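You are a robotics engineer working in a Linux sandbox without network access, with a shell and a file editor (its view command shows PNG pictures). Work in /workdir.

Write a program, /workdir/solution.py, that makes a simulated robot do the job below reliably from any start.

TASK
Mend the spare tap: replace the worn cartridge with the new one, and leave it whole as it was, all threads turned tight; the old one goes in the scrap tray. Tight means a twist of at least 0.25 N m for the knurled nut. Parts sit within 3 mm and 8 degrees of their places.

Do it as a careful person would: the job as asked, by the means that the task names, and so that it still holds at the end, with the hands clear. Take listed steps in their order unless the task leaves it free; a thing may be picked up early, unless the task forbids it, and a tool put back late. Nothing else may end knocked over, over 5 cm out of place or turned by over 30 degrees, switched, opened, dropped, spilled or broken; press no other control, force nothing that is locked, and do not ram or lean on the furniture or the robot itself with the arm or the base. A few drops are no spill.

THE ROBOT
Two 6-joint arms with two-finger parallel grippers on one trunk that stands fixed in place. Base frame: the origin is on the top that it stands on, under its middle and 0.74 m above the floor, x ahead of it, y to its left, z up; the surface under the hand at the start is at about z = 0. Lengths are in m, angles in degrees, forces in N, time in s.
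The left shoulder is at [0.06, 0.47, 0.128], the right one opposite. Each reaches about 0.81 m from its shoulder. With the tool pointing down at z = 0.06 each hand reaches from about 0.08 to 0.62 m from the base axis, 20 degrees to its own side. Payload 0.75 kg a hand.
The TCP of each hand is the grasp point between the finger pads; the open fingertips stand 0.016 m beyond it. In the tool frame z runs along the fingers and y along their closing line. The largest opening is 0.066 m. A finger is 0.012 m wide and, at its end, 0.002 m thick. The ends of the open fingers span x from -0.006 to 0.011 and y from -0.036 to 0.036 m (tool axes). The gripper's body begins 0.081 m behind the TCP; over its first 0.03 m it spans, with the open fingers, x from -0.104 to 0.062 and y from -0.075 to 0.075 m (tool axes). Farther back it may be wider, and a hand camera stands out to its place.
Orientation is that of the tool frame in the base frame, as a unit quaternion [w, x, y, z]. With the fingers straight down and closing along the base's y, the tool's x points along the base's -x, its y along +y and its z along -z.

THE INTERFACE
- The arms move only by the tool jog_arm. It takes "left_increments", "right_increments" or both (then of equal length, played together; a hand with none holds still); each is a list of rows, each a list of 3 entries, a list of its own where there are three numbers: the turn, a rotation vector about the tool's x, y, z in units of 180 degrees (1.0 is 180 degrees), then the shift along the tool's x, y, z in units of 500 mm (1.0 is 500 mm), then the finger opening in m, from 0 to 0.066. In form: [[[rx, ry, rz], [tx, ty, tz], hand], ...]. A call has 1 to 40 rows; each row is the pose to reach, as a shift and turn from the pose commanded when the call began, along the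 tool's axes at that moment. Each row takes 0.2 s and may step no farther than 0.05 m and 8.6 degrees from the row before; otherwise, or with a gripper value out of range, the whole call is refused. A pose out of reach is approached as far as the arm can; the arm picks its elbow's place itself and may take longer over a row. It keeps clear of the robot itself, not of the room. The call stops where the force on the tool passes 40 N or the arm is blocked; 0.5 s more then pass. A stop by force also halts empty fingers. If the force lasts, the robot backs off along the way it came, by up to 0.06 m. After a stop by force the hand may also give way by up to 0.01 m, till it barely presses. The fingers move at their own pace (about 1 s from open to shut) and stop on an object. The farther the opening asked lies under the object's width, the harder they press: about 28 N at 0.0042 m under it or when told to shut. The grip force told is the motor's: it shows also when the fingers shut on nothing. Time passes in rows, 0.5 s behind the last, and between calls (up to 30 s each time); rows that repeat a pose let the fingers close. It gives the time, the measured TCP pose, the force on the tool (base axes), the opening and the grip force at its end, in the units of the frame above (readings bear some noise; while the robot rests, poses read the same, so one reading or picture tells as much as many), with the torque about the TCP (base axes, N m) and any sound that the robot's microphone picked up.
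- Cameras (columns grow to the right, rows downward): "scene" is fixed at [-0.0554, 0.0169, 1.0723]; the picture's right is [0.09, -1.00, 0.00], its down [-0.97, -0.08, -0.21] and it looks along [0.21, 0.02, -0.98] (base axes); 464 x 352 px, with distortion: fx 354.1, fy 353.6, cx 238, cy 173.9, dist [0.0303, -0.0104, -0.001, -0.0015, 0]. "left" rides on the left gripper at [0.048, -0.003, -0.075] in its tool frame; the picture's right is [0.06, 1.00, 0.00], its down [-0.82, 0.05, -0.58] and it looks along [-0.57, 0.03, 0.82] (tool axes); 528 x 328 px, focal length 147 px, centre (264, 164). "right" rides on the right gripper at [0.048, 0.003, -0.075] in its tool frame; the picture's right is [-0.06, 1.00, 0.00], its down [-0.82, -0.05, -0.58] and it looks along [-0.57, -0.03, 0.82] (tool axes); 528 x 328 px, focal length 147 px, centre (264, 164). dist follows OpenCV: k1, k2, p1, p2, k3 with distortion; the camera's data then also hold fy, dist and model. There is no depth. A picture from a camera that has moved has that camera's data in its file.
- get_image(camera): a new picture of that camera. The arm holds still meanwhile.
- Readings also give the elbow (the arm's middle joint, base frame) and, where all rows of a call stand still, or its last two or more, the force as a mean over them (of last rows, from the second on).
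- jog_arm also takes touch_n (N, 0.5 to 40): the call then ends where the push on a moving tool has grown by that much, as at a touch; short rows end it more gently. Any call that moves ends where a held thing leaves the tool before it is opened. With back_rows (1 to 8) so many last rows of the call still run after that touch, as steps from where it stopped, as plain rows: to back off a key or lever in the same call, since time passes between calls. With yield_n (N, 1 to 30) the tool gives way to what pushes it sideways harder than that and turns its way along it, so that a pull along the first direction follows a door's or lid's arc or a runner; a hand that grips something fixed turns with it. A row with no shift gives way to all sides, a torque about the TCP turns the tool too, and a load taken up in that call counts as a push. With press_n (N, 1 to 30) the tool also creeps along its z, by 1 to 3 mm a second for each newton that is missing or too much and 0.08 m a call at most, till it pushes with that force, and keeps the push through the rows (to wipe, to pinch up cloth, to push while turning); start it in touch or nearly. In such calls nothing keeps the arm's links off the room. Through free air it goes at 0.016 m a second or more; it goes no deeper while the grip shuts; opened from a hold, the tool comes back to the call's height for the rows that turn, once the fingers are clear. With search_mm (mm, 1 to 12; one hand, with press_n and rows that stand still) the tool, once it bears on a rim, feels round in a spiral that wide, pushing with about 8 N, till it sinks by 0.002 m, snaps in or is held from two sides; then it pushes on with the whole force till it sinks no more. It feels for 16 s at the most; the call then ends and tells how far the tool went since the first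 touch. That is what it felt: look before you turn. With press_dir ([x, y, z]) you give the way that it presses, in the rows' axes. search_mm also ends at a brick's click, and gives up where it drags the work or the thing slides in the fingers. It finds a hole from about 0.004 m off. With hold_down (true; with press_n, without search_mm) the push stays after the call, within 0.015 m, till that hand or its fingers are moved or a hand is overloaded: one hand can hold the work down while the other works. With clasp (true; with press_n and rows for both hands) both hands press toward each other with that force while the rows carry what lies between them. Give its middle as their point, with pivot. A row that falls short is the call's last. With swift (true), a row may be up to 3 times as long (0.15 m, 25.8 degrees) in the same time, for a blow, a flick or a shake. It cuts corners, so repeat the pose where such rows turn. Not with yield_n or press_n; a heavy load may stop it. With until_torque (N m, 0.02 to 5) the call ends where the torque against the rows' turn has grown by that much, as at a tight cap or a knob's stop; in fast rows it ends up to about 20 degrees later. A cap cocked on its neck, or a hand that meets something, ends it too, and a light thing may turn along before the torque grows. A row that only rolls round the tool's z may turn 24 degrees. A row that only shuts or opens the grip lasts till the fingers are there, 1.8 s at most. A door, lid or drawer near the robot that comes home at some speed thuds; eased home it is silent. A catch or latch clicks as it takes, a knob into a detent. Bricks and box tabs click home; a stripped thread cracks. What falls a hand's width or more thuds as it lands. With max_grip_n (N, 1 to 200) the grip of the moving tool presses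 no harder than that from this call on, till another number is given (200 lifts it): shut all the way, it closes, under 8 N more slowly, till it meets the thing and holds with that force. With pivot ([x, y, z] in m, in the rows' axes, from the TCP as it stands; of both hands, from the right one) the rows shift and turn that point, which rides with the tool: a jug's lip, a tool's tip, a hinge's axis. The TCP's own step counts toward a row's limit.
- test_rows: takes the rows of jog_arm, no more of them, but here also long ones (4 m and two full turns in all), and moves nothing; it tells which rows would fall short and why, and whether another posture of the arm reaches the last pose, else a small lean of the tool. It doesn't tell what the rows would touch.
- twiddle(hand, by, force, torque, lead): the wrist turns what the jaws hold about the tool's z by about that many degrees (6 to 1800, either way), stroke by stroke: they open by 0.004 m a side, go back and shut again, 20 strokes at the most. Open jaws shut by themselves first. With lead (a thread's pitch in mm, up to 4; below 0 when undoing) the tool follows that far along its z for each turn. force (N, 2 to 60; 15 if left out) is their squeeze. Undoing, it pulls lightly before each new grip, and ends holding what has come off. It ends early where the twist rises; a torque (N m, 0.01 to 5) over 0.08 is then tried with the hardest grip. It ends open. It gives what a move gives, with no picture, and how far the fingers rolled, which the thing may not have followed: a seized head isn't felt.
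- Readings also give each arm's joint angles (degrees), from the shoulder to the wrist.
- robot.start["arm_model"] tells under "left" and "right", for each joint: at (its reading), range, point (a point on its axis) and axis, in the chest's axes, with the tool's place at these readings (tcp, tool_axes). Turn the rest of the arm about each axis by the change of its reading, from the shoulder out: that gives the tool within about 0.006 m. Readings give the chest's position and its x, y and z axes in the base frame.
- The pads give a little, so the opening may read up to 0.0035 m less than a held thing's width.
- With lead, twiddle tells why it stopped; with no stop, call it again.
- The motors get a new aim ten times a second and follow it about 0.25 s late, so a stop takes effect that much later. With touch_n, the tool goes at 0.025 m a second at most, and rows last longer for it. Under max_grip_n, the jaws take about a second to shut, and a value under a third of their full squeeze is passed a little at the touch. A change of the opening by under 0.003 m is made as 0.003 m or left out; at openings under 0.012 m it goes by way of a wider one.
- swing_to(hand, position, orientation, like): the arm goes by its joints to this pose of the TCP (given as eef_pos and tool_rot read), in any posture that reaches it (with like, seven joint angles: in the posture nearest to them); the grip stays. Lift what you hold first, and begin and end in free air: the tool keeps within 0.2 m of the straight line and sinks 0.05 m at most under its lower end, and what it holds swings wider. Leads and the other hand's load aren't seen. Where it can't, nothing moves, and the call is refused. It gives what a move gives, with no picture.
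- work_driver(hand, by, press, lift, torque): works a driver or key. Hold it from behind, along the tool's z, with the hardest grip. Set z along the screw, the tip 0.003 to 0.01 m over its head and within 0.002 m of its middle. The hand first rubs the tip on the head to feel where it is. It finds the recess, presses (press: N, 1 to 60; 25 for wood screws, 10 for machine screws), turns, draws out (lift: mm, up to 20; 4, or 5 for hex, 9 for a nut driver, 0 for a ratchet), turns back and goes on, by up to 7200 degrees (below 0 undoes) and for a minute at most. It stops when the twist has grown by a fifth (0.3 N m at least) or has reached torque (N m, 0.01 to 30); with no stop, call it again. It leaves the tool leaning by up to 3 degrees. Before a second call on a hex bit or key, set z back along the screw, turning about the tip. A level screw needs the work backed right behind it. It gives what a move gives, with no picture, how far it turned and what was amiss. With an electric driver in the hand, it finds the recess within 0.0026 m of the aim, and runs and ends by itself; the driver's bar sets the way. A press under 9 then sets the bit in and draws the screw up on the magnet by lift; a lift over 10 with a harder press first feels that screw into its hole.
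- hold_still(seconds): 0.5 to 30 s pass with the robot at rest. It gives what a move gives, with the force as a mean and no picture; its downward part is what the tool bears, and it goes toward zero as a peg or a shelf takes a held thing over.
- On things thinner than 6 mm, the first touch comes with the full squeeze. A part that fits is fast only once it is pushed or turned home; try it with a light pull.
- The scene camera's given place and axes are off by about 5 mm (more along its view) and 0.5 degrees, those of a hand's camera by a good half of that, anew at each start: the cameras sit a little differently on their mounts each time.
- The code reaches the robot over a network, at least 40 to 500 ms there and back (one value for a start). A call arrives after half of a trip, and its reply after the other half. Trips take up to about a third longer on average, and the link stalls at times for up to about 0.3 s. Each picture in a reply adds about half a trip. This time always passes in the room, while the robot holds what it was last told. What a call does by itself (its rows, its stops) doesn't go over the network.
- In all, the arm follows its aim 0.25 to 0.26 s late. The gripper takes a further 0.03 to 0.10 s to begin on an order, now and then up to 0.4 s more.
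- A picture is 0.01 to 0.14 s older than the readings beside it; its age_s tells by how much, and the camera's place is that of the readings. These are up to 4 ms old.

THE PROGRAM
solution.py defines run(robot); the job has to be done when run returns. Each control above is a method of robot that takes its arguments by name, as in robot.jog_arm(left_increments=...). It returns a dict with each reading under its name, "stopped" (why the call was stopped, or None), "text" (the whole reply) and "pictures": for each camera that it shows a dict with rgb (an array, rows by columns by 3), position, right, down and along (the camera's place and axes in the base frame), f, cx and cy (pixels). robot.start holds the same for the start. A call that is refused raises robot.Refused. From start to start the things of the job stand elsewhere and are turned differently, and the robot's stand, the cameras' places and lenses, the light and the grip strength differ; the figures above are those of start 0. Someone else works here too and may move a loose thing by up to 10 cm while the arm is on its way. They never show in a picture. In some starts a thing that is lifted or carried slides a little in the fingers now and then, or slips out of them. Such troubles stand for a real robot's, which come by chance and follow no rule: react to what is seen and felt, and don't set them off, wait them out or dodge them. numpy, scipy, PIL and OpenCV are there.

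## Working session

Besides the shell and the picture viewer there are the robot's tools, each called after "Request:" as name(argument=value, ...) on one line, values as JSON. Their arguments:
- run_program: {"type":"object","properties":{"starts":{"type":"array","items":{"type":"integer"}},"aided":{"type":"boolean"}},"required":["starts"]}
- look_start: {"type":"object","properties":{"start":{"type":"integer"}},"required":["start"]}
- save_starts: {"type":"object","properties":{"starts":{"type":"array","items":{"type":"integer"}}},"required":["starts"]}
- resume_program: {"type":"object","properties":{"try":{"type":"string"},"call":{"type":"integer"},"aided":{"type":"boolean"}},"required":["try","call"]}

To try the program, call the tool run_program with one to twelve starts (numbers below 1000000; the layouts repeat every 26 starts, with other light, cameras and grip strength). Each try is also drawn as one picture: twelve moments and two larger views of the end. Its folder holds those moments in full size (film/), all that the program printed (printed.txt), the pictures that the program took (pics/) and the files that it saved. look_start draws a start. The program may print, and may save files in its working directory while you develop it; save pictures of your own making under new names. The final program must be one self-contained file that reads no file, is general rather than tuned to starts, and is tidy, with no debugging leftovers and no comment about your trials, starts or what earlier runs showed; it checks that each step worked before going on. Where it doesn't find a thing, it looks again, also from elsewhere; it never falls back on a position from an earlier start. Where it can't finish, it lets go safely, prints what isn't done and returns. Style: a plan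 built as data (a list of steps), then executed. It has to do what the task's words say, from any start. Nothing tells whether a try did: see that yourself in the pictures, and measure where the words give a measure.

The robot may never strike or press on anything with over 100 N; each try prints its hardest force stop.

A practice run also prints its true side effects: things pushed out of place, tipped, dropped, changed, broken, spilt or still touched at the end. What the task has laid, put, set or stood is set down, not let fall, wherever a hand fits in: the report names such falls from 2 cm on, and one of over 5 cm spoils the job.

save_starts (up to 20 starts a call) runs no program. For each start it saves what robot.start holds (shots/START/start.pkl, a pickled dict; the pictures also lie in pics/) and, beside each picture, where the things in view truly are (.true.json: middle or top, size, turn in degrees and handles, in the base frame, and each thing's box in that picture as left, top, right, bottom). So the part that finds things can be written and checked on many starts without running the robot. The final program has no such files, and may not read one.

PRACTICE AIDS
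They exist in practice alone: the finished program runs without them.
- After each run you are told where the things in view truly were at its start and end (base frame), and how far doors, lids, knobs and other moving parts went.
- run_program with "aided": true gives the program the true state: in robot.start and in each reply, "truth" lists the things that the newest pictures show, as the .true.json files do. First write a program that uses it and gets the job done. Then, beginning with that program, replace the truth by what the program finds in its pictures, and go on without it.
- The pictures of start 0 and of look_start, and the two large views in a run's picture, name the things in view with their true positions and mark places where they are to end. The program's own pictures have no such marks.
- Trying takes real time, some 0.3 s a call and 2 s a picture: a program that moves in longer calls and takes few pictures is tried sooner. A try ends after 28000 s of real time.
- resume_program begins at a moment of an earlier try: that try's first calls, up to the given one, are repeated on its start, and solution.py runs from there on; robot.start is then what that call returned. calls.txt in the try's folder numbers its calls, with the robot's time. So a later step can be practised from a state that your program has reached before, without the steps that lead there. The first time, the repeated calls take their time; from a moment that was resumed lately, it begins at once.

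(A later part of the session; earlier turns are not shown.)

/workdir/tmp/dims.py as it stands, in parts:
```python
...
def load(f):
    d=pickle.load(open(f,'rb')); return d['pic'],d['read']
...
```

View /workdir/tmp/a.png

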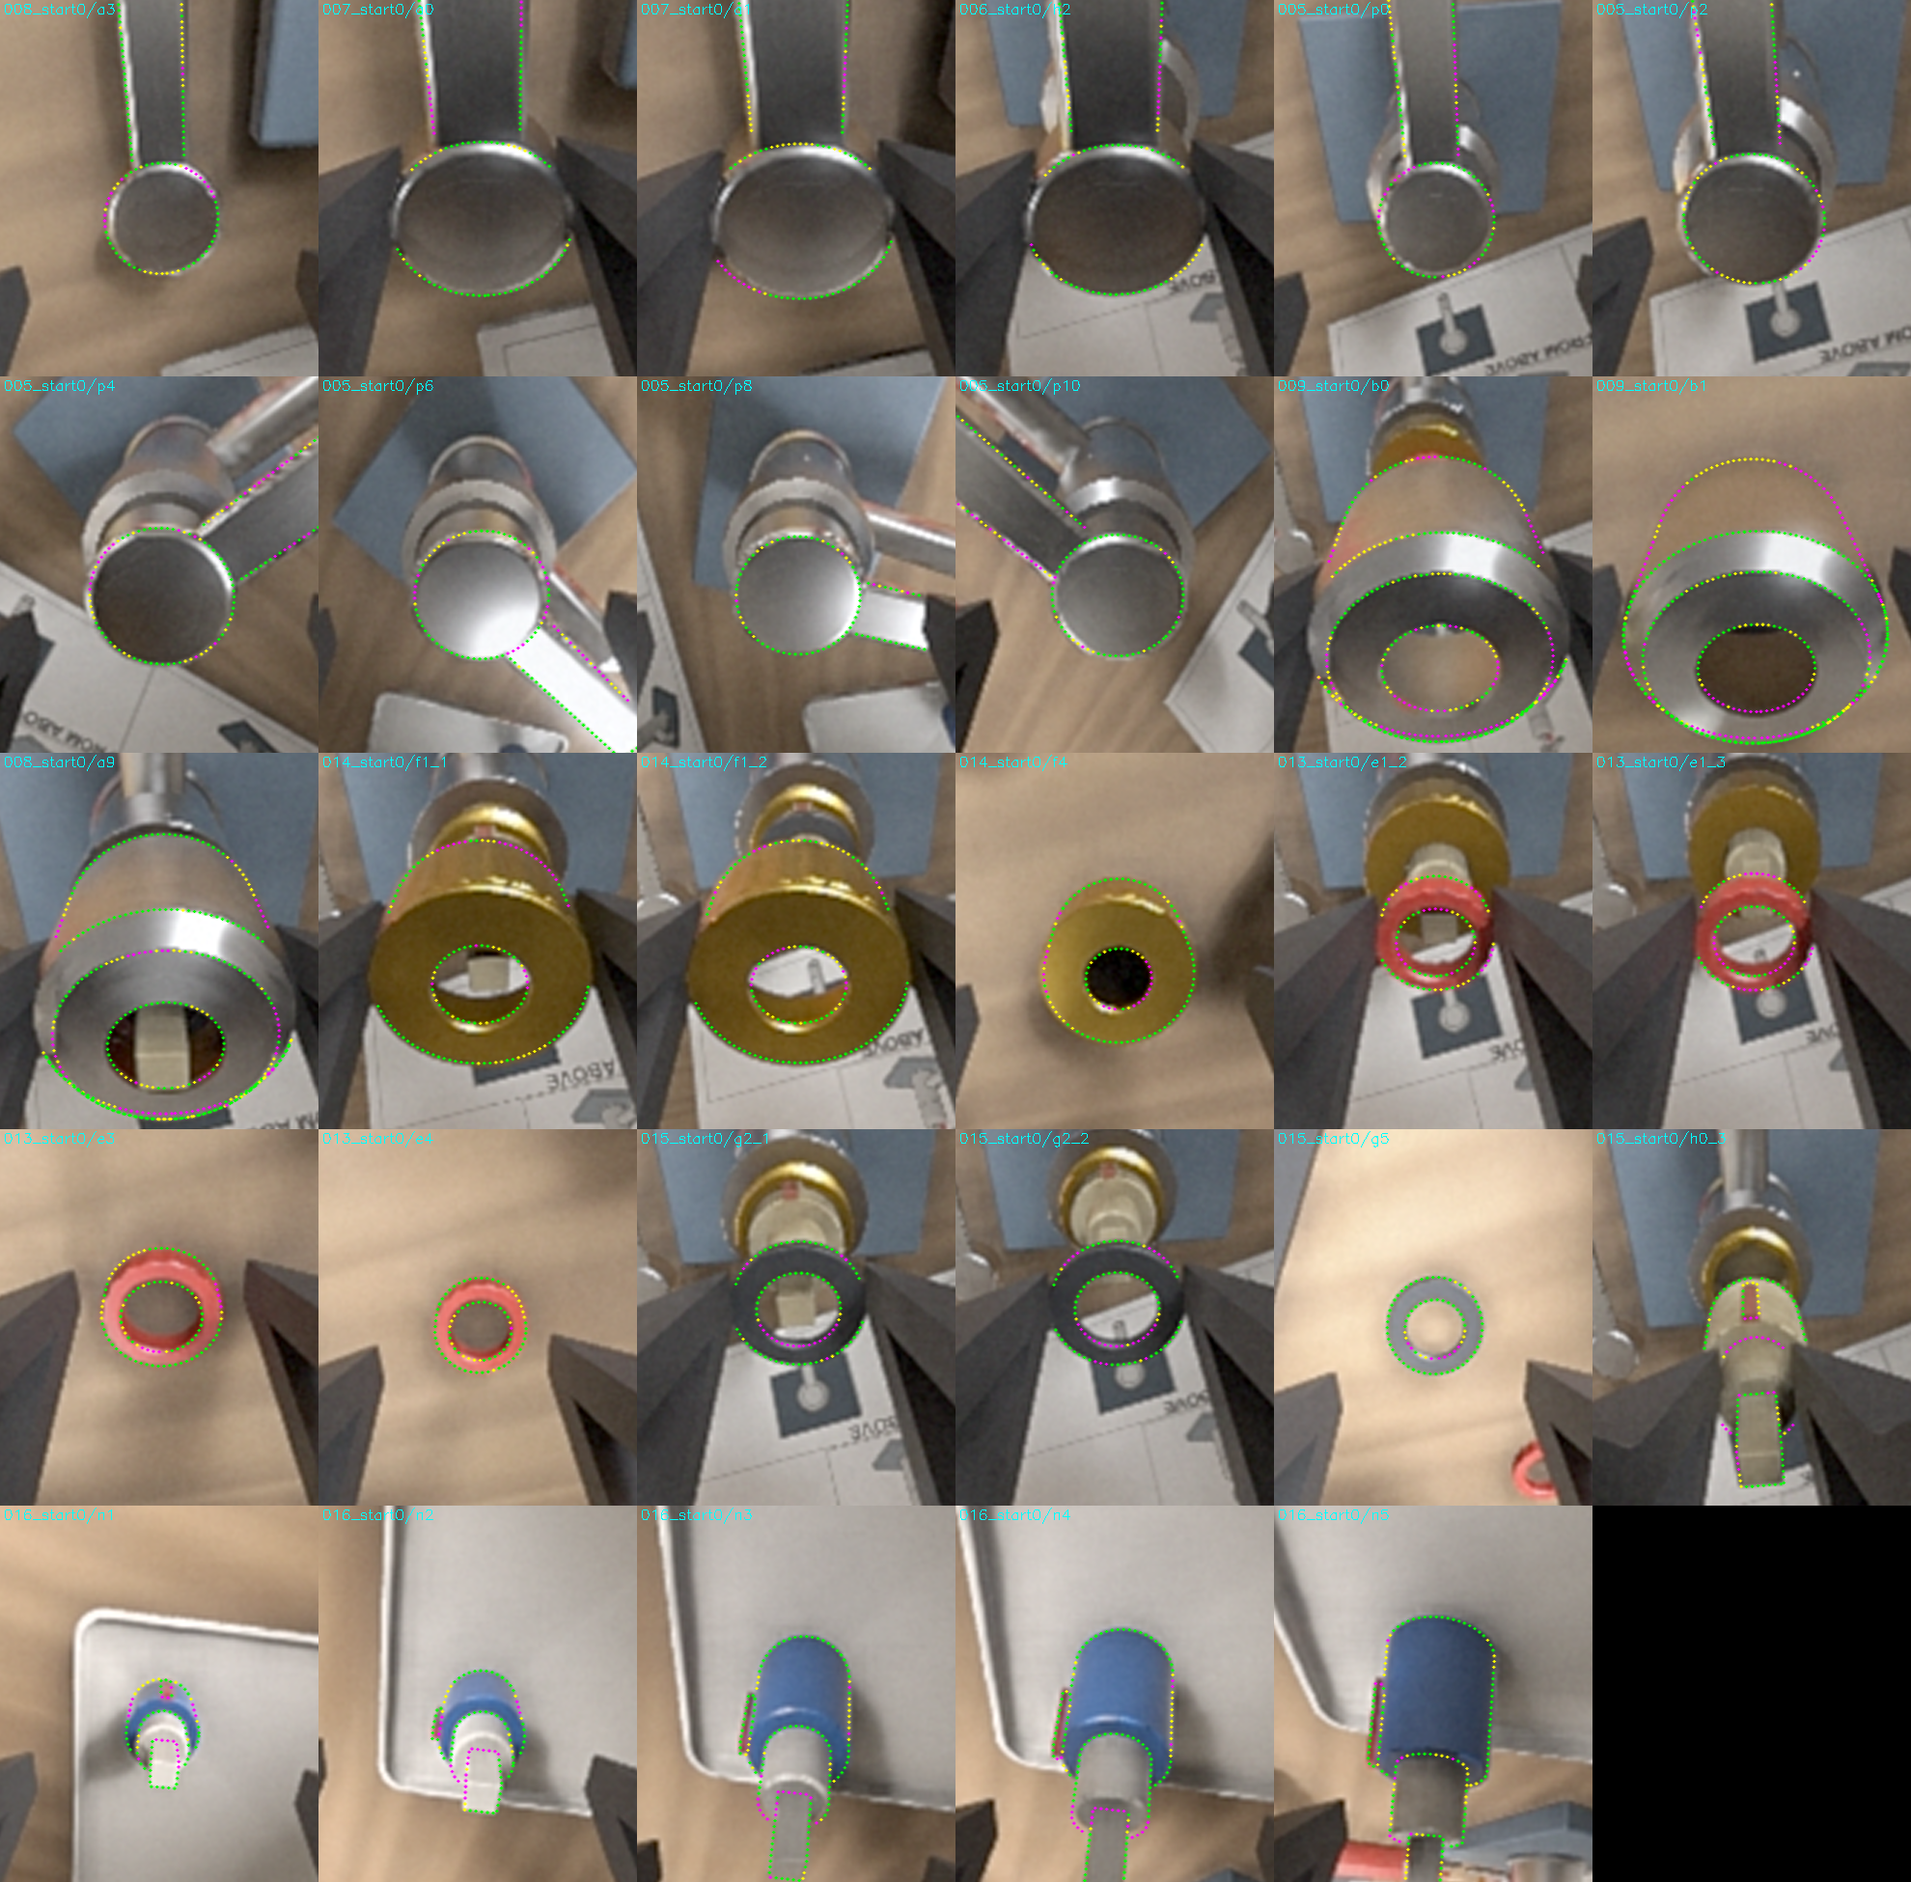

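```bash
cd /workdir && export OMP_NUM_THREADS=1 OPENBLAS_NUM_THREADS=1 && head -30 runs/017_start0/calls.txt; ls runs/017_start0/pics runs/016_start0/pics | head -30; cat > tmp/k5.py <<'EOF'
import pickle,numpy as np
np.set_printoptions(precision=2,suppress=True,linewidth=200)
for s in (0,5,12):
    log=pickle.load(open(f'runs/017_start{s}/log.pkl','rb'))
    dq=np.array([l[1]-l[2] for l in log]); tau=np.array([l[6].T@np.r_[l[3],l[4]] for l in log]); tag=np.array([l[0] for l in log])
    for j in range(5):
        A=np.c_[dq[:,j],np.ones(len(dq))]; c=np.linalg.lstsq(A,tau[:,j],rcond=None)[0]
        print(s,j,'K',c,'resid',np.std(tau[:,j]-A@c).round(3),'range dq',np.degrees([dq[:,j].min(),dq[:,j].max()]),'tau',tau[:,j].min().round(2),tau[:,j].max().round(2))
log=pickle.load(open(f'runs/017_start0/log.pkl','rb'))
for l in log[60:]: print(l[0],np.degrees(l[1]-log[0][2]),np.degrees(l[2]-log[0][2]),l[6].T@np.r_[l[3],l[4]],l[3])
EOF
python tmp/k5.py
```

```text
1 1.7 s jog_arm
2 3.3 s jog_arm
3 4.5 s jog_arm
4 5.8 s jog_arm
5 7.0 s jog_arm
6 8.2 s jog_arm
7 9.5 s jog_arm
8 10.7 s jog_arm
9 11.9 s jog_arm
10 13.2 s jog_arm
11 14.4 s jog_arm
12 15.6 s jog_arm
13 16.9 s jog_arm
14 18.1 s jog_arm
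15 19.3 s jog_arm
16 20.6 s jog_arm
17 21.8 s jog_arm
18 23.1 s jog_arm
19 24.3 s jog_arm
20 25.5 s jog_arm
21 26.7 s jog_arm
22 28.0 s jog_arm
23 29.2 s jog_arm
24 30.4 s jog_arm
25 31.6 s jog_arm
26 32.9 s jog_arm
27 34.1 s jog_arm
28 35.4 s jog_arm
29 36.6 s jog_arm
30 37.8 s jog_arm
runs/016_start0/pics:
274_right.json
274_right.png
276_right.json
276_right.png
287_right.json
287_right.png
296_right.json
296_right.png
303_right.json
303_right.png
311_right.json
311_right.png
321_right.json
321_right.png
324_right.json
324_right.png
326_left.json
326_left.png
328_left.json
328_left.png
330_left.json
330_left.png
332_left.json
332_left.png
334_left.json
334_left.png
337_left.json
337_left.png
341_left.json
0 0 K [-18.6    0.02] resid 0.218 range dq [-0.18  0.31] tau -0.58 0.7
0 1 K [-17.07  -0.19] resid 0.34 range dq [-1.67  0.15] tau -0.8 0.87
0 2 K [-85.87  -0.77] resid 0.593 range dq [-1.27 -0.04] tau -1.56 1.47
0 3 K [ 0.82 -0.  ] resid 0.106 range dq [-0.33  0.43] tau -0.29 0.39
0 4 K [-45.54   0.32] resid 0.419 range dq [-0.    0.74] tau -1.2 0.91
5 0 K [-9.26 -0.02] resid 0.219 range dq [-0.24  0.43] tau -0.65 0.61
5 1 K [-24.88  -0.22] resid 0.38 range dq [-1.73  0.21] tau -0.92 1.07
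5 2 K [-70.94  -0.05] resid 0.596 range dq [-0.63  0.63] tau -1.39 1.43
5 3 K [-13.94   0.02] resid 0.099 range dq [-0.28  0.42] tau -0.3 0.31
5 4 K [-16.81   0.13] resid 0.369 range dq [-0.2   0.65] tau -0.98 0.69
12 0 K [35.49  0.02] resid 0.218 range dq [-0.19  0.23] tau -0.62 0.47
12 1 K [-21.65  -0.22] resid 0.338 range dq [-1.77  0.18] tau -0.89 0.87
12 2 K [-29.29   0.06] resid 0.644 range dq [-0.42  0.83] tau -1.06 1.59
12 3 K [-7.08 -0.02] resid 0.097 range dq [-0.28  0.46] tau -0.25 0.2
12 4 K [-39.89   0.1 ] resid 0.38 range dq [-0.37  0.62] tau -0.84 0.85
j2 [-0.01  0.06  0.04  0.    0.14 -0.01] [-0.3   0.52  0.35  0.01 -0.46  0.05] [-0.24 -0.04 -0.42 -0.13 -0.34 -0.01] [1.3 1.  0.3]
j2 [-0.01  0.06  0.29  0.    0.14 -0.01] [-0.2   0.51  0.64 -0.01 -0.49 -0.09] [-0.07 -0.31 -0.98 -0.02 -0.58  0.01] [1.8 2.6 1.4]
j2 [-0.01  0.06  0.54  0.    0.14 -0.01] [-0.2   0.51  1.06  0.1  -0.42 -0.09] [ 0.06 -0.45 -1.08  0.03 -0.55 -0.  ] [1.6 2.8 1.8]
j2 [-0.01  0.06  0.79  0.    0.14 -0.01] [-0.2   0.45  1.22  0.1  -0.53 -0.08] [ 0.24 -0.12 -0.3   0.1  -0.25 -0.03] [0.  0.9 0.2]
j2 [-0.01  0.06  1.04  0.    0.14 -0.01] [-0.22  0.59  1.12  0.07 -0.32 -0.1 ] [-0.03  0.17 -0.45 -0.   -0.37 -0.02] [1.4 2.  0.3]
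j2 [-0.01  0.06  1.29  0.    0.14 -0.01] [-0.15  0.49  1.69 -0.01 -0.44 -0.03] [ 0.38 -0.4  -0.92  0.18 -0.47 -0.01] [0.7 2.7 1.5]
j2 [-0.01  0.06  1.04  0.    0.14 -0.01] [-0.14  0.47  1.75 -0.01 -0.47 -0.03] [ 0.1  -0.13  0.3   0.07  0.24  0.01] [-1.1 -1.3 -0.2]
j2 [-0.01  0.06  0.79  0.    0.14 -0.01] [-0.13  0.5   1.68 -0.07 -0.34 -0.01] [ 0.31  0.45  0.97  0.15  0.52 -0.01] [-2.  -1.9 -1.5]
j2 [-0.01  0.06  0.54  0.    0.14 -0.01] [-0.13  0.53  1.27 -0.05 -0.21 -0.02] [ 0.08  0.36  1.47  0.03  0.91 -0.02] [-2.8 -4.2 -1.9]
j2 [-0.01  0.06  0.29  0.    0.14 -0.01] [-0.15  0.52  1.2   0.01 -0.24 -0.03] [ 0.3   0.47  1.07  0.09  0.63 -0.03] [-2.1 -2.2 -1.5]
j2 [-0.01  0.06  0.04  0.    0.14 -0.01] [-0.2   0.51  0.8   0.1  -0.17 -0.09] [-0.13  0.6   1.23 -0.1   0.58 -0.03] [-1.5 -3.1 -2.2]
j2 [-0.01  0.06 -0.21  0.    0.14 -0.01] [-0.18  0.57  0.67  0.1  -0.09 -0.18] [-0.11  0.31  1.1  -0.07  0.76  0.02] [-1.7 -3.1 -1.2]
j2 [-0.01  0.06 -0.46  0.    0.14 -0.01] [-0.18  0.62  0.12  0.09 -0.01 -0.18] [-0.05  0.33  1.24 -0.    0.79 -0.01] [-2.1 -3.6 -1.6]
j2 [-0.01  0.06 -0.71  0.    0.14 -0.01] [-0.17  0.61  0.04  0.05 -0.08 -0.17] [ 0.09  0.1   0.71 -0.01  0.58  0.  ] [-1.5 -2.  -0.5]
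j2 [-0.01  0.06 -0.96  0.    0.14 -0.01] [-0.13  0.53 -0.11  0.04 -0.27 -0.13] [ 0.06  0.87  1.4  -0.    0.59  0.  ] [-1.9 -2.8 -2.8]
j2 [-0.01  0.06 -1.21  0.    0.14 -0.01] [-0.16  0.62 -0.33  0.14 -0.07 -0.15] [-0.05  0.51  0.97 -0.07  0.61 -0.03] [-1.1 -2.1 -1.3]
j2 [-0.01  0.06 -1.46  0.    0.14 -0.01] [-0.17  0.5  -0.2   0.   -0.3  -0.17] [-0.    0.39  0.84  0.05  0.56  0.03] [-1.2 -1.8 -1. ]
j2 [-0.01  0.06 -1.71  0.    0.14 -0.01] [-0.13  0.58 -0.73  0.03 -0.1  -0.13] [ 0.11  0.38  1.27  0.06  0.75 -0.03] [-2.4 -3.5 -1.9]
j2 [-0.01  0.06 -1.46  0.    0.14 -0.01] [-0.14  0.52 -0.63  0.05 -0.39 -0.14] [-0.23 -0.07 -0.36 -0.09 -0.23 -0.03] [1.2 0.8 0.5]
j2 [-0.01  0.06 -1.21  0.    0.14 -0.01] [-0.11  0.51 -0.58  0.01 -0.59 -0.11] [ 0.07 -0.38 -1.04  0.04 -0.6  -0.01] [1.6 2.8 1.6]
j2 [-0.01  0.06 -0.96  0.    0.14 -0.01] [-0.1   0.53 -0.59 -0.01 -0.35 -0.1 ] [-0.22 -0.64 -0.7  -0.07 -0.26  0.02] [0.9 0.6 1.5]
j2 [-0.01  0.06 -0.71  0.    0.14 -0.01] [-0.07  0.57 -0.54 -0.07 -0.34 -0.07] [ 0.27 -0.39 -0.87  0.11 -0.54 -0.03] [0.8 2.3 1.2]
j2 [-0.01  0.06 -0.46  0.    0.14 -0.01] [-0.04  0.57 -0.24 -0.16 -0.29 -0.04] [ 0.27 -0.36 -0.31  0.13 -0.13 -0.03] [-0.4  0.4  0.6]
j2 [-0.01  0.06 -0.21  0.    0.14 -0.01] [-0.04  0.55 -0.17 -0.16 -0.34 -0.05] [ 0.02 -0.38 -0.61  0.   -0.29 -0.  ] [0.7 1.2 1.1]
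j1 [-0.01  0.36 -0.21  0.    0.14 -0.01] [-0.09  0.47  0.07 -0.06 -0.43 -0.09] [ 0.15 -0.03 -0.43  0.07 -0.26  0.02] [0.6 1.7 0.6]
j1 [-0.01  0.66 -0.21  0.    0.14 -0.01] [-0.05  1.03 -0.12 -0.03  0.01 -0.16] [0.01 0.23 1.21 0.01 0.79 0.02] [-2.4 -3.7 -1.5]
j1 [-0.01  0.96 -0.21  0.    0.14 -0.01] [-0.1   1.13 -0.1   0.03 -0.21 -0.22] [-0.04 -0.28 -0.17 -0.03  0.1   0.  ] [0.1 0.  0.9]
j1 [-0.01  1.26 -0.21  0.    0.14 -0.01] [-0.08  1.63  0.04  0.01 -0.18 -0.08] [-0.02 -0.24  0.61 -0.02  0.56  0.  ] [-1.7 -2.8 -0.2]
j1 [-0.01  1.56 -0.21  0.    0.14 -0.01] [-0.08  1.65  0.    0.01 -0.16 -0.08] [-0.4  -0.58 -0.04 -0.17  0.32  0.03] [ 0.  -1.6  1.2]
j1 [-0.01  1.86 -0.21  0.    0.14 -0.01] [-0.08  2.02  0.2   0.03 -0.32 -0.08] [ 0.11 -0.01  0.5   0.06  0.35  0.02] [-1.4 -1.7 -0.5]
j1 [-0.01  1.56 -0.21  0.    0.14 -0.01] [-0.09  2.11  0.13  0.03 -0.33 -0.2 ] [ 0.09 -0.08 -0.41  0.02 -0.2  -0.06] [0.8 1.4 0.7]
j1 [-0.01  1.26 -0.21  0.    0.14 -0.01] [-0.07  2.06  0.21 -0.03 -0.26 -0.18] [ 0.42  0.27  0.47  0.27  0.17 -0.  ] [-1.5 -0.6 -1. ]
j1 [-0.01  0.96 -0.21  0.    0.14 -0.01] [-0.1   2.09  0.14  0.06 -0.17 -0.21] [ 0.04 -0.12 -0.39 -0.01 -0.21  0.02] [0.6 1.2 0.6]
j1 [-0.01  0.66 -0.21  0.    0.14 -0.01] [-0.1   2.09  0.1   0.06 -0.13 -0.21] [-0.07  0.6  -0.17 -0.08 -0.5  -0.03] [ 1.4  1.8 -1.1]
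j1 [-0.01  0.36 -0.21  0.    0.14 -0.01] [-0.11  1.71  0.06 -0.08 -0.33 -0.22] [-0.03 -0.02 -1.39 -0.05 -1.04 -0.  ] [3.1 4.8 1.2]
j1 [-0.01  0.06 -0.21  0.    0.14 -0.01] [-0.09  1.71  0.07 -0.11 -0.09 -0.21] [-0.21  0.51 -0.57 -0.1  -0.82  0.01] [ 2.3  2.8 -0.8]
j1 [-0.01 -0.24 -0.21  0.    0.14 -0.01] [-0.12  1.09  0.25 -0.1  -0.33 -0.23] [ 0.42  0.09 -1.37  0.18 -1.1  -0.03] [2.4 5.5 1. ]
j1 [-0.01 -0.54 -0.21  0.    0.14 -0.01] [-0.14  0.95  0.24 -0.04 -0.26 -0.37] [-0.12 -0.18 -1.2  -0.12 -0.8  -0.05] [2.7 3.6 1.4]
j1 [-0.01 -0.84 -0.21  0.    0.14 -0.01] [-0.1   0.83  0.16 -0.07 -0.23 -0.33] [ 0.04  0.34 -0.59 -0.   -0.73  0.02] [ 1.6  2.8 -0.4]
j1 [-0.01 -1.14 -0.21  0.    0.14 -0.01] [-0.08  0.38  0.15 -0.14 -0.08 -0.31] [-0.27  0.03 -1.07 -0.09 -0.87  0.04] [2.8 3.5 0.8]
j1 [-0.01 -1.44 -0.21  0.    0.14 -0.01] [-0.08 -0.    0.14 -0.1  -0.2  -0.31] [ 0.08 -0.04 -1.56  0.04 -1.2   0.02] [3.1 5.4 1.4]
j1 [-0.01 -1.74 -0.21  0.    0.14 -0.01] [-0.12 -0.22  0.13 -0.03 -0.07 -0.35] [-0.41  0.19 -1.2  -0.2  -1.    0.01] [3.7 4.2 0.9]
j1 [-0.01 -1.44 -0.21  0.    0.14 -0.01] [-0.14 -0.51  0.31 -0.05 -0.37 -0.38] [-0.11 -0.03 -0.41  0.   -0.36 -0.01] [1.  1.1 0.2]
j1 [-0.01 -1.14 -0.21  0.    0.14 -0.01] [-0.1  -0.51  0.29 -0.14 -0.41 -0.33] [ 0.18 -0.18 -1.05  0.14 -0.71 -0.02] [1.7 3.4 1.3]
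j1 [-0.01 -0.84 -0.21  0.    0.14 -0.01] [-0.06 -0.5   0.25  0.01 -0.42 -0.29] [ 0.25 -0.63 -0.84  0.08 -0.27  0.02] [0.4 1.8 2. ]
j1 [-0.01 -0.54 -0.21  0.    0.14 -0.01] [-0.06 -0.53  0.33  0.01 -0.47 -0.29] [ 0.26 -0.17 -0.05  0.14  0.07 -0.01] [-0.6  0.1  0.4]
j1 [-0.01 -0.24 -0.21  0.    0.14 -0.01] [-0.06 -0.19  0.32 -0.23 -0.41 -0.29] [ 0.02  0.26  0.46  0.06  0.15 -0.02] [-0.7 -1.1 -1.1]
j1 [-0.01  0.06 -0.21  0.    0.14 -0.01] [-0.03 -0.08  0.37 -0.04 -0.44 -0.26] [-0.35  0.19  0.63 -0.21  0.35 -0.07] [-0.3 -2.3 -1. ]
step [-0.01  0.06  2.29  0.    0.14 -0.01] [-0.06  0.13  2.4  -0.05 -0.27  0.06] [-0.12 -0.62 -0.37 -0.05  0.05  0.01] [ 0.1 -0.3  1.4]
wait [-0.01  0.06  2.29  0.    0.14 -0.01] [-0.07  0.14  2.58 -0.08 -0.21  0.05] [ 0.07 -0.32  0.09  0.04  0.2  -0.01] [-0.8 -1.   0.4]
wait [-0.01  0.06  2.29  0.    0.14 -0.01] [-0.1   0.18  2.57  0.02 -0.17  0.01] [-0.23 -0.2   0.25 -0.14  0.24 -0.01] [-0.4 -1.7  0. ]
wait [-0.01  0.06  2.29  0.    0.14 -0.01] [-0.07  0.25  2.49 -0.04 -0.07  0.04] [-0.05  0.32  0.55 -0.07  0.22 -0.03] [-0.6 -1.3 -1.1]
wait [-0.01  0.06  2.29  0.    0.14 -0.01] [-0.07  0.25  2.51 -0.04 -0.08  0.04] [-0.32 -0.07  0.01 -0.19 -0.02 -0.02] [ 0.5 -0.7 -0.1]
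wait [-0.01  0.06  2.29  0.    0.14 -0.01] [-0.08  0.23  2.55 -0.04 -0.11  0.04] [ 0.35 -0.41  0.11  0.11  0.25 -0.03] [-1.5 -1.   0.5]
step [-0.01  0.06 -0.21  0.    0.14 -0.01] [-0.13  0.22  1.06  0.06 -0.29 -0.02] [0.01 0.42 1.4  0.   0.88 0.  ] [-2.4 -3.8 -1.8]
wait [-0.01  0.06 -0.21  0.    0.14 -0.01] [-0.09  0.25  0.91 -0.03 -0.24  0.02] [ 0.28  0.54  1.23  0.1   0.71 -0.03] [-2.3 -2.6 -1.8]
wait [-0.01  0.06 -0.21  0.    0.14 -0.01] [-0.11  0.27  0.82 -0.03 -0.17  0.  ] [-0.06  0.54  1.29  0.    0.72 -0.04] [-1.8 -3.3 -2. ]
wait [-0.01  0.06 -0.21  0.    0.14 -0.01] [-0.12  0.3   0.74 -0.03 -0.12 -0.  ] [-0.08  0.54  1.19 -0.    0.64  0.04] [-1.7 -2.9 -1.9]
wait [-0.01  0.06 -0.21  0.    0.14 -0.01] [-0.08  0.29  0.74 -0.13 -0.17  0.04] [-0.16  0.21  0.87 -0.04  0.59 -0.02] [-1.2 -2.7 -1. ]
wait [-0.01  0.06 -0.21  0.    0.14 -0.01] [-0.07  0.34  0.65 -0.13 -0.13  0.04] [-0.15  0.43  0.76 -0.04  0.35 -0.01] [-0.7 -1.8 -1.4]
step [-0.01  0.06  2.29  0.    0.14 -0.01] [-0.11  0.34  2.35 -0.08 -0.18  0.  ] [ 0.7  -0.35 -0.69  0.39 -0.3   0.02] [-0.4  2.5  1.3]
wait [-0.01  0.06  2.29  0.    0.14 -0.01] [-0.13  0.31  2.48 -0.08 -0.27 -0.01] [-0.18 -0.4  -0.64 -0.09 -0.27 -0.03] [1.2 1.  1.2]
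wait [-0.01  0.06  2.29  0.    0.14 -0.01] [-0.11  0.27  2.59 -0.08 -0.35  0.  ] [-0.47 -0.5  -0.62 -0.19 -0.19  0.01] [1.5 0.4 1.4]
wait [-0.01  0.06  2.29  0.    0.14 -0.01] [-0.12  0.25  2.66 -0.08 -0.39 -0.  ] [ 0.33 -0.66 -0.88  0.19 -0.31 -0.  ] [0.3 1.9 1.9]
wait [-0.01  0.06  2.29  0.    0.14 -0.01] [-0.12  0.22  2.74 -0.08 -0.44 -0.  ] [-0.02 -0.69 -0.61  0.01 -0.06  0.02] [0.3 0.5 1.8]
wait [-0.01  0.06  2.29  0.    0.14 -0.01] [-0.1   0.27  2.72 -0.14 -0.38  0.02] [-0.14 -0.58 -0.63 -0.07 -0.18 -0.01] [0.8 0.6 1.5]
```

```bash
cd /workdir && cat > tmp/lay.py <<'EOF'
import json,glob,numpy as np
for s in range(26):
    T={}
    for f in glob.glob(f'shots/{s}/pics/*.true.json'):
        for t in json.load(open(f))['things']:
            if 'centre' in t: T[t['name']]=t
    L=np.array([.06,.47]);R=np.array([.06,-.47]); n=np.linalg.norm
    y=T['spare tap']['yaw']+90; a=np.array(T['spare tap']['centre'][:2])+.03*np.array([np.cos(np.radians(y)),np.sin(np.radians(y))])
    c=np.array(T['new cartridge']['centre'][:2]); sc=np.array(T['scrap tray']['centre'][:2])
    print('%2d tap %.3f %6.3f yaw %3d dL %.3f dR %.3f | new %.3f %.3f yaw %3d dL %.3f pole %.3f | scrap %.3f %.3f yaw %3d dR %.3f | tray'%(s,*a,y,n(a-L),n(a-R),*c,T['new cartridge']['yaw']+90,n(c-L),n(c),*sc,T['scrap tray']['yaw']+90,n(sc-R)),T['parts tray']['centre'][:2],'leaf',T['leaflet']['centre'][:2],T['leaflet']['yaw']+90, [k for k in T if k not in ('spare tap','new cartridge','scrap tray','parts tray','leaflet','mixer handle','dome cover')])
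EOF
python tmp/lay.py; head -8 runs/011_start0/printed.txt | cut -c1-600; grep -h -m3 "out of reach" runs/*/printed.txt | cut -c1-500
```

```text
 0 tap 0.254 -0.042 yaw -16 dL 0.548 dR 0.470 | new 0.124 0.138 yaw  11 dL 0.338 pole 0.186 | scrap 0.131 -0.227 yaw   1 dR 0.253 | tray [0.157, 0.206] leaf [0.457, 0.027] 4.0 []
 1 tap 0.236 -0.071 yaw -15 dL 0.569 dR 0.436 | new 0.129 0.138 yaw  14 dL 0.339 pole 0.189 | scrap 0.175 -0.256 yaw   7 dR 0.243 | tray [0.159, 0.207] leaf [0.449, -0.065] 5.0 ['napkin', 'linen basket']
 2 tap 0.194  0.010 yaw   1 dL 0.480 dR 0.498 | new 0.077 0.242 yaw -22 dL 0.229 pole 0.254 | scrap 0.123 -0.176 yaw  -1 dR 0.301 | tray [0.142, 0.28] leaf [0.454, 0.023] 2.0 []
 3 tap 0.228 -0.012 yaw  19 dL 0.511 dR 0.488 | new 0.101 0.158 yaw  -6 dL 0.315 pole 0.188 | scrap 0.139 -0.219 yaw -11 dR 0.263 | tray [0.153, 0.213] leaf [0.444, -0.019] -1.0 ['napkin']
 4 tap 0.233  0.016 yaw  36 dL 0.486 dR 0.516 | new 0.140 0.179 yaw   6 dL 0.302 pole 0.227 | scrap 0.122 -0.230 yaw   7 dR 0.248 | tray [0.179, 0.244] leaf [0.456, -0.025] 3.0 []
 5 tap 0.231  0.024 yaw  10 dL 0.477 dR 0.523 | new 0.105 0.187 yaw  -9 dL 0.287 pole 0.214 | scrap 0.123 -0.229 yaw -10 dR 0.249 | tray [0.16, 0.239] leaf [0.429, 0.024] -3.0 []
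 6 tap 0.193 -0.000 yaw  -2 dL 0.488 dR 0.488 | new 0.117 0.164 yaw  -7 dL 0.311 pole 0.201 | scrap 0.179 -0.201 yaw   7 dR 0.294 | tray [0.17, 0.218] leaf [0.456, 0.024] -6.0 ['napkin']
 7 tap 0.234 -0.003 yaw  27 dL 0.504 dR 0.498 | new 0.113 0.173 yaw  19 dL 0.302 pole 0.207 | scrap 0.126 -0.221 yaw   1 dR 0.258 | tray [0.137, 0.245] leaf [0.448, 0.003] 1.0 []
 8 tap 0.206  0.012 yaw   7 dL 0.481 dR 0.503 | new 0.065 0.188 yaw -18 dL 0.282 pole 0.199 | scrap 0.156 -0.191 yaw  -7 dR 0.295 | tray [0.128, 0.231] leaf [0.437, 0.022] -2.0 []
 9 tap 0.229 -0.040 yaw -10 dL 0.537 dR 0.462 | new 0.158 0.152 yaw  25 dL 0.333 pole 0.219 | scrap 0.171 -0.236 yaw  17 dR 0.259 | tray [0.175, 0.226] leaf [0.45, -0.004] 3.0 ['napkin']
10 tap 0.239 -0.021 yaw -23 dL 0.522 dR 0.483 | new 0.071 0.210 yaw -25 dL 0.260 pole 0.222 | scrap 0.156 -0.220 yaw -15 dR 0.268 | tray [0.138, 0.245] leaf [0.45, 0.011] 2.0 []
11 tap 0.185 -0.049 yaw  -2 dL 0.534 dR 0.439 | new 0.062 0.189 yaw -25 dL 0.281 pole 0.199 | scrap 0.135 -0.236 yaw  27 dR 0.246 | tray [0.129, 0.224] leaf [0.433, 0.019] -11.0 ['napkin', 'linen basket']
right hand would fall short: row 1 (row 1: joint 5 at its end (1 is at the shoulder); short by 0.436 m and 0.0 degrees; no clear posture reaches the last pose from here)
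swing t=3.8 r [254.2 -41.9 217.9] [ -0.9   0.1 -15.9] F [1.3, 2.7, 2.6] T [-0.1, 0.03, -0.03] w 0.066 g 0.1 
 t=186.0 r [251.7 -45.1 141.8] [  -0.2   -0.3 -109.4] F [-0.9, -1.2, 0.3] T [0.03, 0.0, 0.0] w 0.066 g 0.0 ['right hand out of reach, approached as far as the arm can: row 5 (row 5: joint 6 at its end (1 is at the shoulder); short by 0.001 m and 6.0 degrees)', 'stops so far: 1, the hardest at 47 N']
 t=387.8 r [ 159.9 -359.9   72.2] [  0.7  -0.  -16.2] F [0.0, -0.4, 1.3] T [-0.05, 0.0, 0.03] w 0.032 g 9.9 ["right hand out of reach, approached as far as the arm can: row 6 (row 6: the arm would meet the robot's body; short by 0.005 m and 0.0 degrees)", 'stops so far: 1, the hardest at 47 N']
touch t=388.9 r [ 159.7 -359.9   71.7] [  0.7  -0.  -16.2] F [1.1, 0.3, 1.8] T [-0.08, 0.05, 0.02] w 0.032 g 10.6 ["right hand out of reach, approached as far as the arm can: row 1 (row 1: the arm would meet the robot's body; short by 0.005 m and 0.0 degrees)", 'stops so far: 1, the hardest at 47 N']Traceback (most recent call last):
  File "/workdir/tmp/lay.py", line 10, in <module>
    print('%2d tap %.3f %6.3f yaw %3d dL %.3f dR %.3f | new %.3f %.3f yaw %3d dL %.3f pole %.3f | scrap %.3f %.3f yaw %3d dR %.3f | tray'%(s,*a,y,n(a-L),n(a-R),*c,T['new cartridge']['yaw']+90,n(c-L),n(c),*sc,T['scrap tray']['yaw']+90,n(sc-R)),T['parts tray']['centre'][:2],'leaf',T['leaflet']['centre'][:2],T['leaflet']['yaw']+90, [k for k in T if k not in ('spare tap','new cartridge','scrap tray','parts tray','leaflet','mixer handle','dome cover')])
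                                                                                                                                                                                                                                                   ~^^^^^^^^^^^^^^
KeyError: 'parts tray'
```

View /workdir/tmp/scenes0.png

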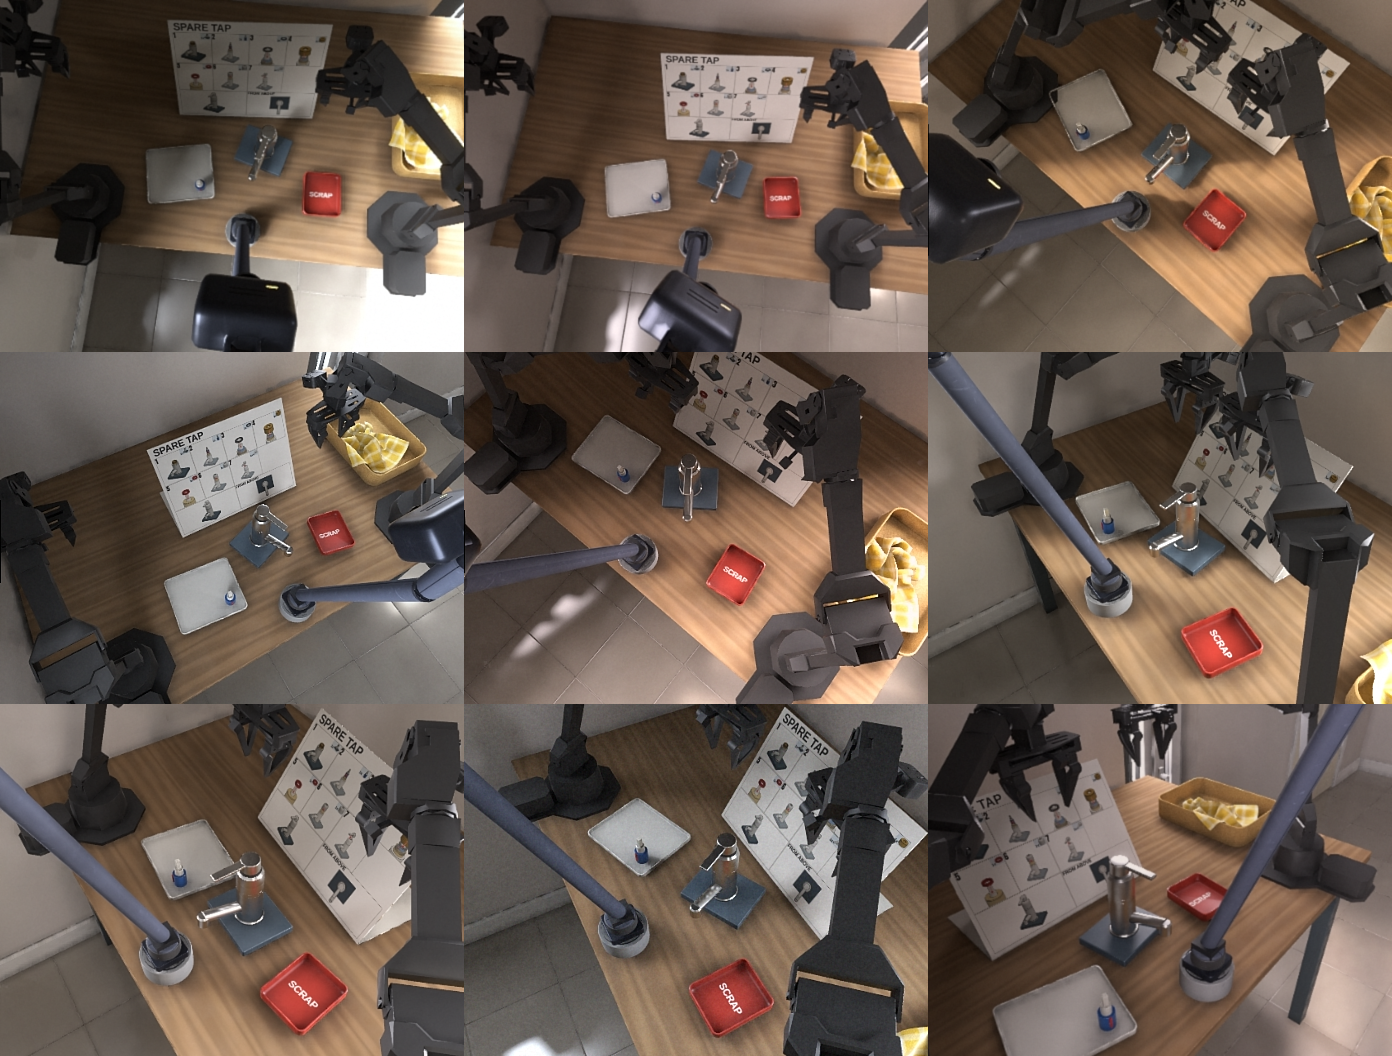

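```bash
cd /workdir && sed -i "s/T\['parts tray'\]\['centre'\]\[:2\]/T.get('parts tray',{'centre':[0,0]})['centre'][:2]/; s/'leaf',T\['leaflet'\]\['centre'\]\[:2\],T\['leaflet'\]\['yaw'\]+90, \[k for.*\])$/)/" tmp/lay.py && python tmp/lay.py | tail -14; python - <<'EOF'
import pickle,numpy as np
for s in range(26):
    d=pickle.load(open(f'/workdir/shots/{s}/start.pkl','rb'))
    print(s,d['left_eef_pos'],d['left_tool_rot'],d['right_eef_pos'],d['right_tool_rot'],d['chest position'],d['arm_model']['left']['point'][1],d['left_width'])
print(d.keys()); print(d['pictures']['scene'].keys())
EOF
```

```text
12 tap 0.172 -0.125 yaw  -2 dL 0.605 dR 0.363 | new 0.094 0.108 yaw -15 dL 0.364 pole 0.143 | scrap 0.174 -0.319 yaw -10 dR 0.189 | tray [0, 0]
13 tap 0.222 -0.049 yaw   2 dL 0.544 dR 0.451 | new 0.066 0.191 yaw -16 dL 0.279 pole 0.202 | scrap 0.149 -0.225 yaw  11 dR 0.261 | tray [0.128, 0.236]
14 tap 0.228 -0.043 yaw -20 dL 0.540 dR 0.459 | new 0.063 0.205 yaw -35 dL 0.265 pole 0.214 | scrap 0.126 -0.230 yaw  24 dR 0.249 | tray [0.136, 0.228]
15 tap 0.214 -0.072 yaw -22 dL 0.564 dR 0.426 | new 0.065 0.152 yaw -14 dL 0.318 pole 0.165 | scrap 0.174 -0.286 yaw  -5 dR 0.216 | tray [0, 0]
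16 tap 0.240  0.014 yaw  30 dL 0.490 dR 0.516 | new 0.144 0.182 yaw  17 dL 0.300 pole 0.232 | scrap 0.170 -0.226 yaw  29 dR 0.268 | tray [0.17, 0.253]
17 tap 0.201 -0.025 yaw -14 dL 0.515 dR 0.467 | new 0.120 0.144 yaw  11 dL 0.331 pole 0.187 | scrap 0.120 -0.231 yaw -11 dR 0.246 | tray [0.154, 0.211]
18 tap 0.184 -0.035 yaw   2 dL 0.520 dR 0.452 | new 0.078 0.166 yaw -23 dL 0.305 pole 0.183 | scrap 0.137 -0.245 yaw   0 dR 0.238 | tray [0.144, 0.203]
19 tap 0.185 -0.132 yaw  -9 dL 0.614 dR 0.361 | new 0.115 0.088 yaw  -4 dL 0.386 pole 0.145 | scrap 0.136 -0.318 yaw -39 dR 0.170 | tray [0, 0]
20 tap 0.236 -0.025 yaw -25 dL 0.525 dR 0.479 | new 0.074 0.166 yaw  -1 dL 0.304 pole 0.182 | scrap 0.133 -0.225 yaw -28 dR 0.256 | tray [0.122, 0.225]
21 tap 0.245  0.004 yaw  15 dL 0.502 dR 0.509 | new 0.101 0.183 yaw  -3 dL 0.290 pole 0.209 | scrap 0.146 -0.182 yaw   7 dR 0.301 | tray [0.15, 0.241]
22 tap 0.233 -0.030 yaw  13 dL 0.529 dR 0.473 | new 0.116 0.189 yaw -16 dL 0.287 pole 0.222 | scrap 0.133 -0.240 yaw -14 dR 0.241 | tray [0.176, 0.234]
23 tap 0.257  0.031 yaw   6 dL 0.481 dR 0.538 | new 0.126 0.178 yaw   2 dL 0.299 pole 0.218 | scrap 0.144 -0.208 yaw  -9 dR 0.275 | tray [0.17, 0.24]
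24 tap 0.255 -0.035 yaw  10 dL 0.541 dR 0.477 | new 0.078 0.164 yaw -18 dL 0.307 pole 0.182 | scrap 0.139 -0.224 yaw  13 dR 0.258 | tray [0.14, 0.208]
25 tap 0.211 -0.032 yaw  -4 dL 0.524 dR 0.463 | new 0.093 0.196 yaw   0 dL 0.276 pole 0.217 | scrap 0.145 -0.202 yaw -10 dR 0.281 | tray [0.139, 0.256]
0 [0.3007, 0.4707, 0.3247] [-0.006, 0.0, 1.0, -0.001] [0.2926, -0.1979, 0.3157] [-0.005, -0.003, 1.0, -0.005] [0.0001, 0.0, 0.128] [0.06, 0.47, 0.0] 0.066
1 [0.3006, 0.4706, 0.3246] [-0.006, 0.0, 1.0, -0.001] [0.3097, -0.2807, 0.3165] [-0.005, -0.001, 1.0, -0.004] [0.0001, -0.0, 0.128] [0.06, 0.47, 0.0] 0.0661
2 [0.2812, 0.0656, 0.315] [-0.003, 0.003, 1.0, 0.005] [0.2649, -0.1144, 0.3155] [-0.004, -0.003, 1.0, -0.006] [0.0001, 0.0, 0.1283] [0.06, 0.47, 0.0] 0.0659
3 [0.3005, 0.4703, 0.3251] [-0.006, -0.001, 1.0, 0.001] [0.274, -0.2238, 0.3166] [-0.004, 0.0, 1.0, -0.004] [-0.0, -0.0001, 0.1279] [0.06, 0.47, 0.0] 0.0661
4 [0.2668, 0.1108, 0.3154] [-0.004, 0.002, 1.0, 0.007] [0.3019, -0.1843, 0.3423] [-0.004, -0.002, 1.0, -0.006] [-0.0002, -0.0001, 0.1279] [0.06, 0.47, 0.0] 0.066
5 [0.2753, 0.0859, 0.3154] [-0.005, 0.003, 1.0, 0.006] [0.268, -0.1073, 0.3157] [-0.003, -0.003, 1.0, -0.006] [0.0001, -0.0001, 0.128] [0.06, 0.47, 0.0] 0.0659
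6 [0.2723, 0.0965, 0.3157] [-0.004, 0.003, 1.0, 0.007] [0.2885, -0.2045, 0.3166] [-0.004, -0.002, 1.0, -0.004] [-0.0, -0.0, 0.128] [0.06, 0.47, 0.0] 0.066
7 [0.276, 0.086, 0.3151] [-0.003, 0.003, 1.0, 0.007] [0.2973, -0.1917, 0.3159] [-0.004, -0.003, 1.0, -0.005] [0.0, 0.0, 0.1278] [0.06, 0.47, 0.0] 0.066
8 [0.2701, 0.1034, 0.3154] [-0.003, 0.002, 1.0, 0.006] [0.3066, -0.1761, 0.316] [-0.003, -0.002, 1.0, -0.006] [0.0, -0.0001, 0.128] [0.06, 0.47, 0.0] 0.066
9 [0.3006, 0.4706, 0.3249] [-0.006, 0.001, 1.0, 0.001] [0.2791, -0.2161, 0.3164] [-0.006, -0.002, 1.0, -0.004] [-0.0001, 0.0001, 0.1279] [0.06, 0.47, 0.0] 0.0659
10 [0.3006, 0.4705, 0.3252] [-0.005, 0.0, 1.0, -0.001] [0.3006, -0.1859, 0.3158] [-0.004, -0.003, 1.0, -0.005] [-0.0001, -0.0, 0.1282] [0.06, 0.47, 0.0] 0.0661
11 [0.3004, 0.4702, 0.3248] [-0.006, 0.002, 1.0, 0.001] [0.3067, -0.2842, 0.3168] [-0.005, -0.001, 1.0, -0.004] [-0.0, -0.0001, 0.1279] [0.06, 0.47, 0.0] 0.066
12 [0.3005, 0.4706, 0.3247] [-0.006, 0.0, 1.0, -0.001] [0.3404, -0.3777, 0.3174] [-0.005, 0.0, 1.0, 0.0] [0.0001, 0.0001, 0.128] [0.06, 0.47, 0.0] 0.066
13 [0.3007, 0.4696, 0.325] [-0.006, 0.0, 1.0, 0.001] [0.2836, -0.3077, 0.3171] [-0.004, -0.001, 1.0, -0.004] [0.0001, -0.0002, 0.128] [0.06, 0.47, 0.0] 0.0661
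14 [0.3003, 0.4697, 0.3249] [-0.005, -0.001, 1.0, 0.001] [0.3046, -0.2872, 0.3167] [-0.004, -0.002, 1.0, -0.004] [-0.0, -0.0001, 0.128] [0.06, 0.47, 0.0] 0.066
15 [0.3005, 0.4703, 0.3249] [-0.006, 0.001, 1.0, 0.001] [0.2903, -0.3015, 0.3542] [-0.005, -0.001, 1.0, -0.004] [0.0, 0.0001, 0.128] [0.06, 0.47, 0.0] 0.066
16 [0.2713, 0.0994, 0.3158] [-0.003, 0.002, 1.0, 0.007] [0.2647, -0.1143, 0.3156] [-0.003, -0.003, 1.0, -0.006] [0.0001, -0.0001, 0.1281] [0.06, 0.47, 0.0] 0.0659
17 [0.301, 0.4703, 0.3383] [-0.006, 0.001, 1.0, -0.001] [0.2752, -0.2228, 0.343] [-0.003, -0.002, 1.0, -0.005] [0.0, 0.0, 0.1282] [0.06, 0.47, 0.0] 0.0659
18 [0.3007, 0.4695, 0.325] [-0.005, 0.001, 1.0, 0.001] [0.2856, -0.3057, 0.317] [-0.004, -0.001, 1.0, -0.003] [0.0, 0.0002, 0.1281] [0.06, 0.47, 0.0] 0.066
19 [0.3003, 0.4707, 0.3249] [-0.005, 0.0, 1.0, 0.0] [0.283, -0.3082, 0.3167] [-0.004, -0.001, 1.0, -0.003] [0.0002, 0.0, 0.1279] [0.06, 0.47, 0.0] 0.066
20 [0.3004, 0.4698, 0.3246] [-0.006, 0.0, 1.0, 0.001] [0.299, -0.1884, 0.3162] [-0.004, -0.003, 1.0, -0.005] [0.0002, 0.0001, 0.1281] [0.06, 0.47, 0.0] 0.0661
21 [0.2753, 0.0867, 0.3156] [-0.003, 0.002, 1.0, 0.006] [0.3099, -0.1706, 0.3161] [-0.003, -0.002, 1.0, -0.004] [0.0001, -0.0002, 0.128] [0.06, 0.47, 0.0] 0.0659
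22 [0.3004, 0.4698, 0.3256] [-0.005, 0.002, 1.0, 0.001] [0.2761, -0.2207, 0.3165] [-0.004, -0.001, 1.0, -0.004] [-0.0001, -0.0001, 0.1282] [0.06, 0.47, 0.0] 0.066
23 [0.2563, 0.1338, 0.3163] [-0.003, 0.002, 1.0, 0.005] [0.2636, -0.1178, 0.316] [-0.003, -0.003, 1.0, -0.006] [0.0002, -0.0001, 0.1279] [0.06, 0.47, 0.0] 0.0661
24 [0.3009, 0.4697, 0.3253] [-0.004, 0.0, 1.0, 0.001] [0.2939, -0.1959, 0.3161] [-0.004, -0.002, 1.0, -0.006] [0.0001, 0.0001, 0.1283] [0.06, 0.47, 0.0] 0.0659
25 [0.3004, 0.4699, 0.325] [-0.006, 0.002, 1.0, 0.001] [0.276, -0.221, 0.3165] [-0.004, -0.001, 1.0, -0.005] [0.0, -0.0, 0.128] [0.06, 0.47, 0.0] 0.066
dict_keys(['stopped', 'text', 'clock', 'left_eef_pos', 'left_tool_rot', 'left_force', 'left_ft_torque', 'left_width', 'left_grip_force', 'left_joint angles', 'left_elbow', 'right_eef_pos', 'right_tool_rot', 'right_force', 'right_ft_torque', 'right_width', 'right_grip_force', 'right_joint angles', 'right_elbow', 'chest position', 'chest axes', 'pictures', 'arm_model'])
dict_keys(['position', 'right', 'down', 'along', 'f', 'cx', 'cy', 'fy', 'dist', 'model', 'age_s', 'rgb'])
```

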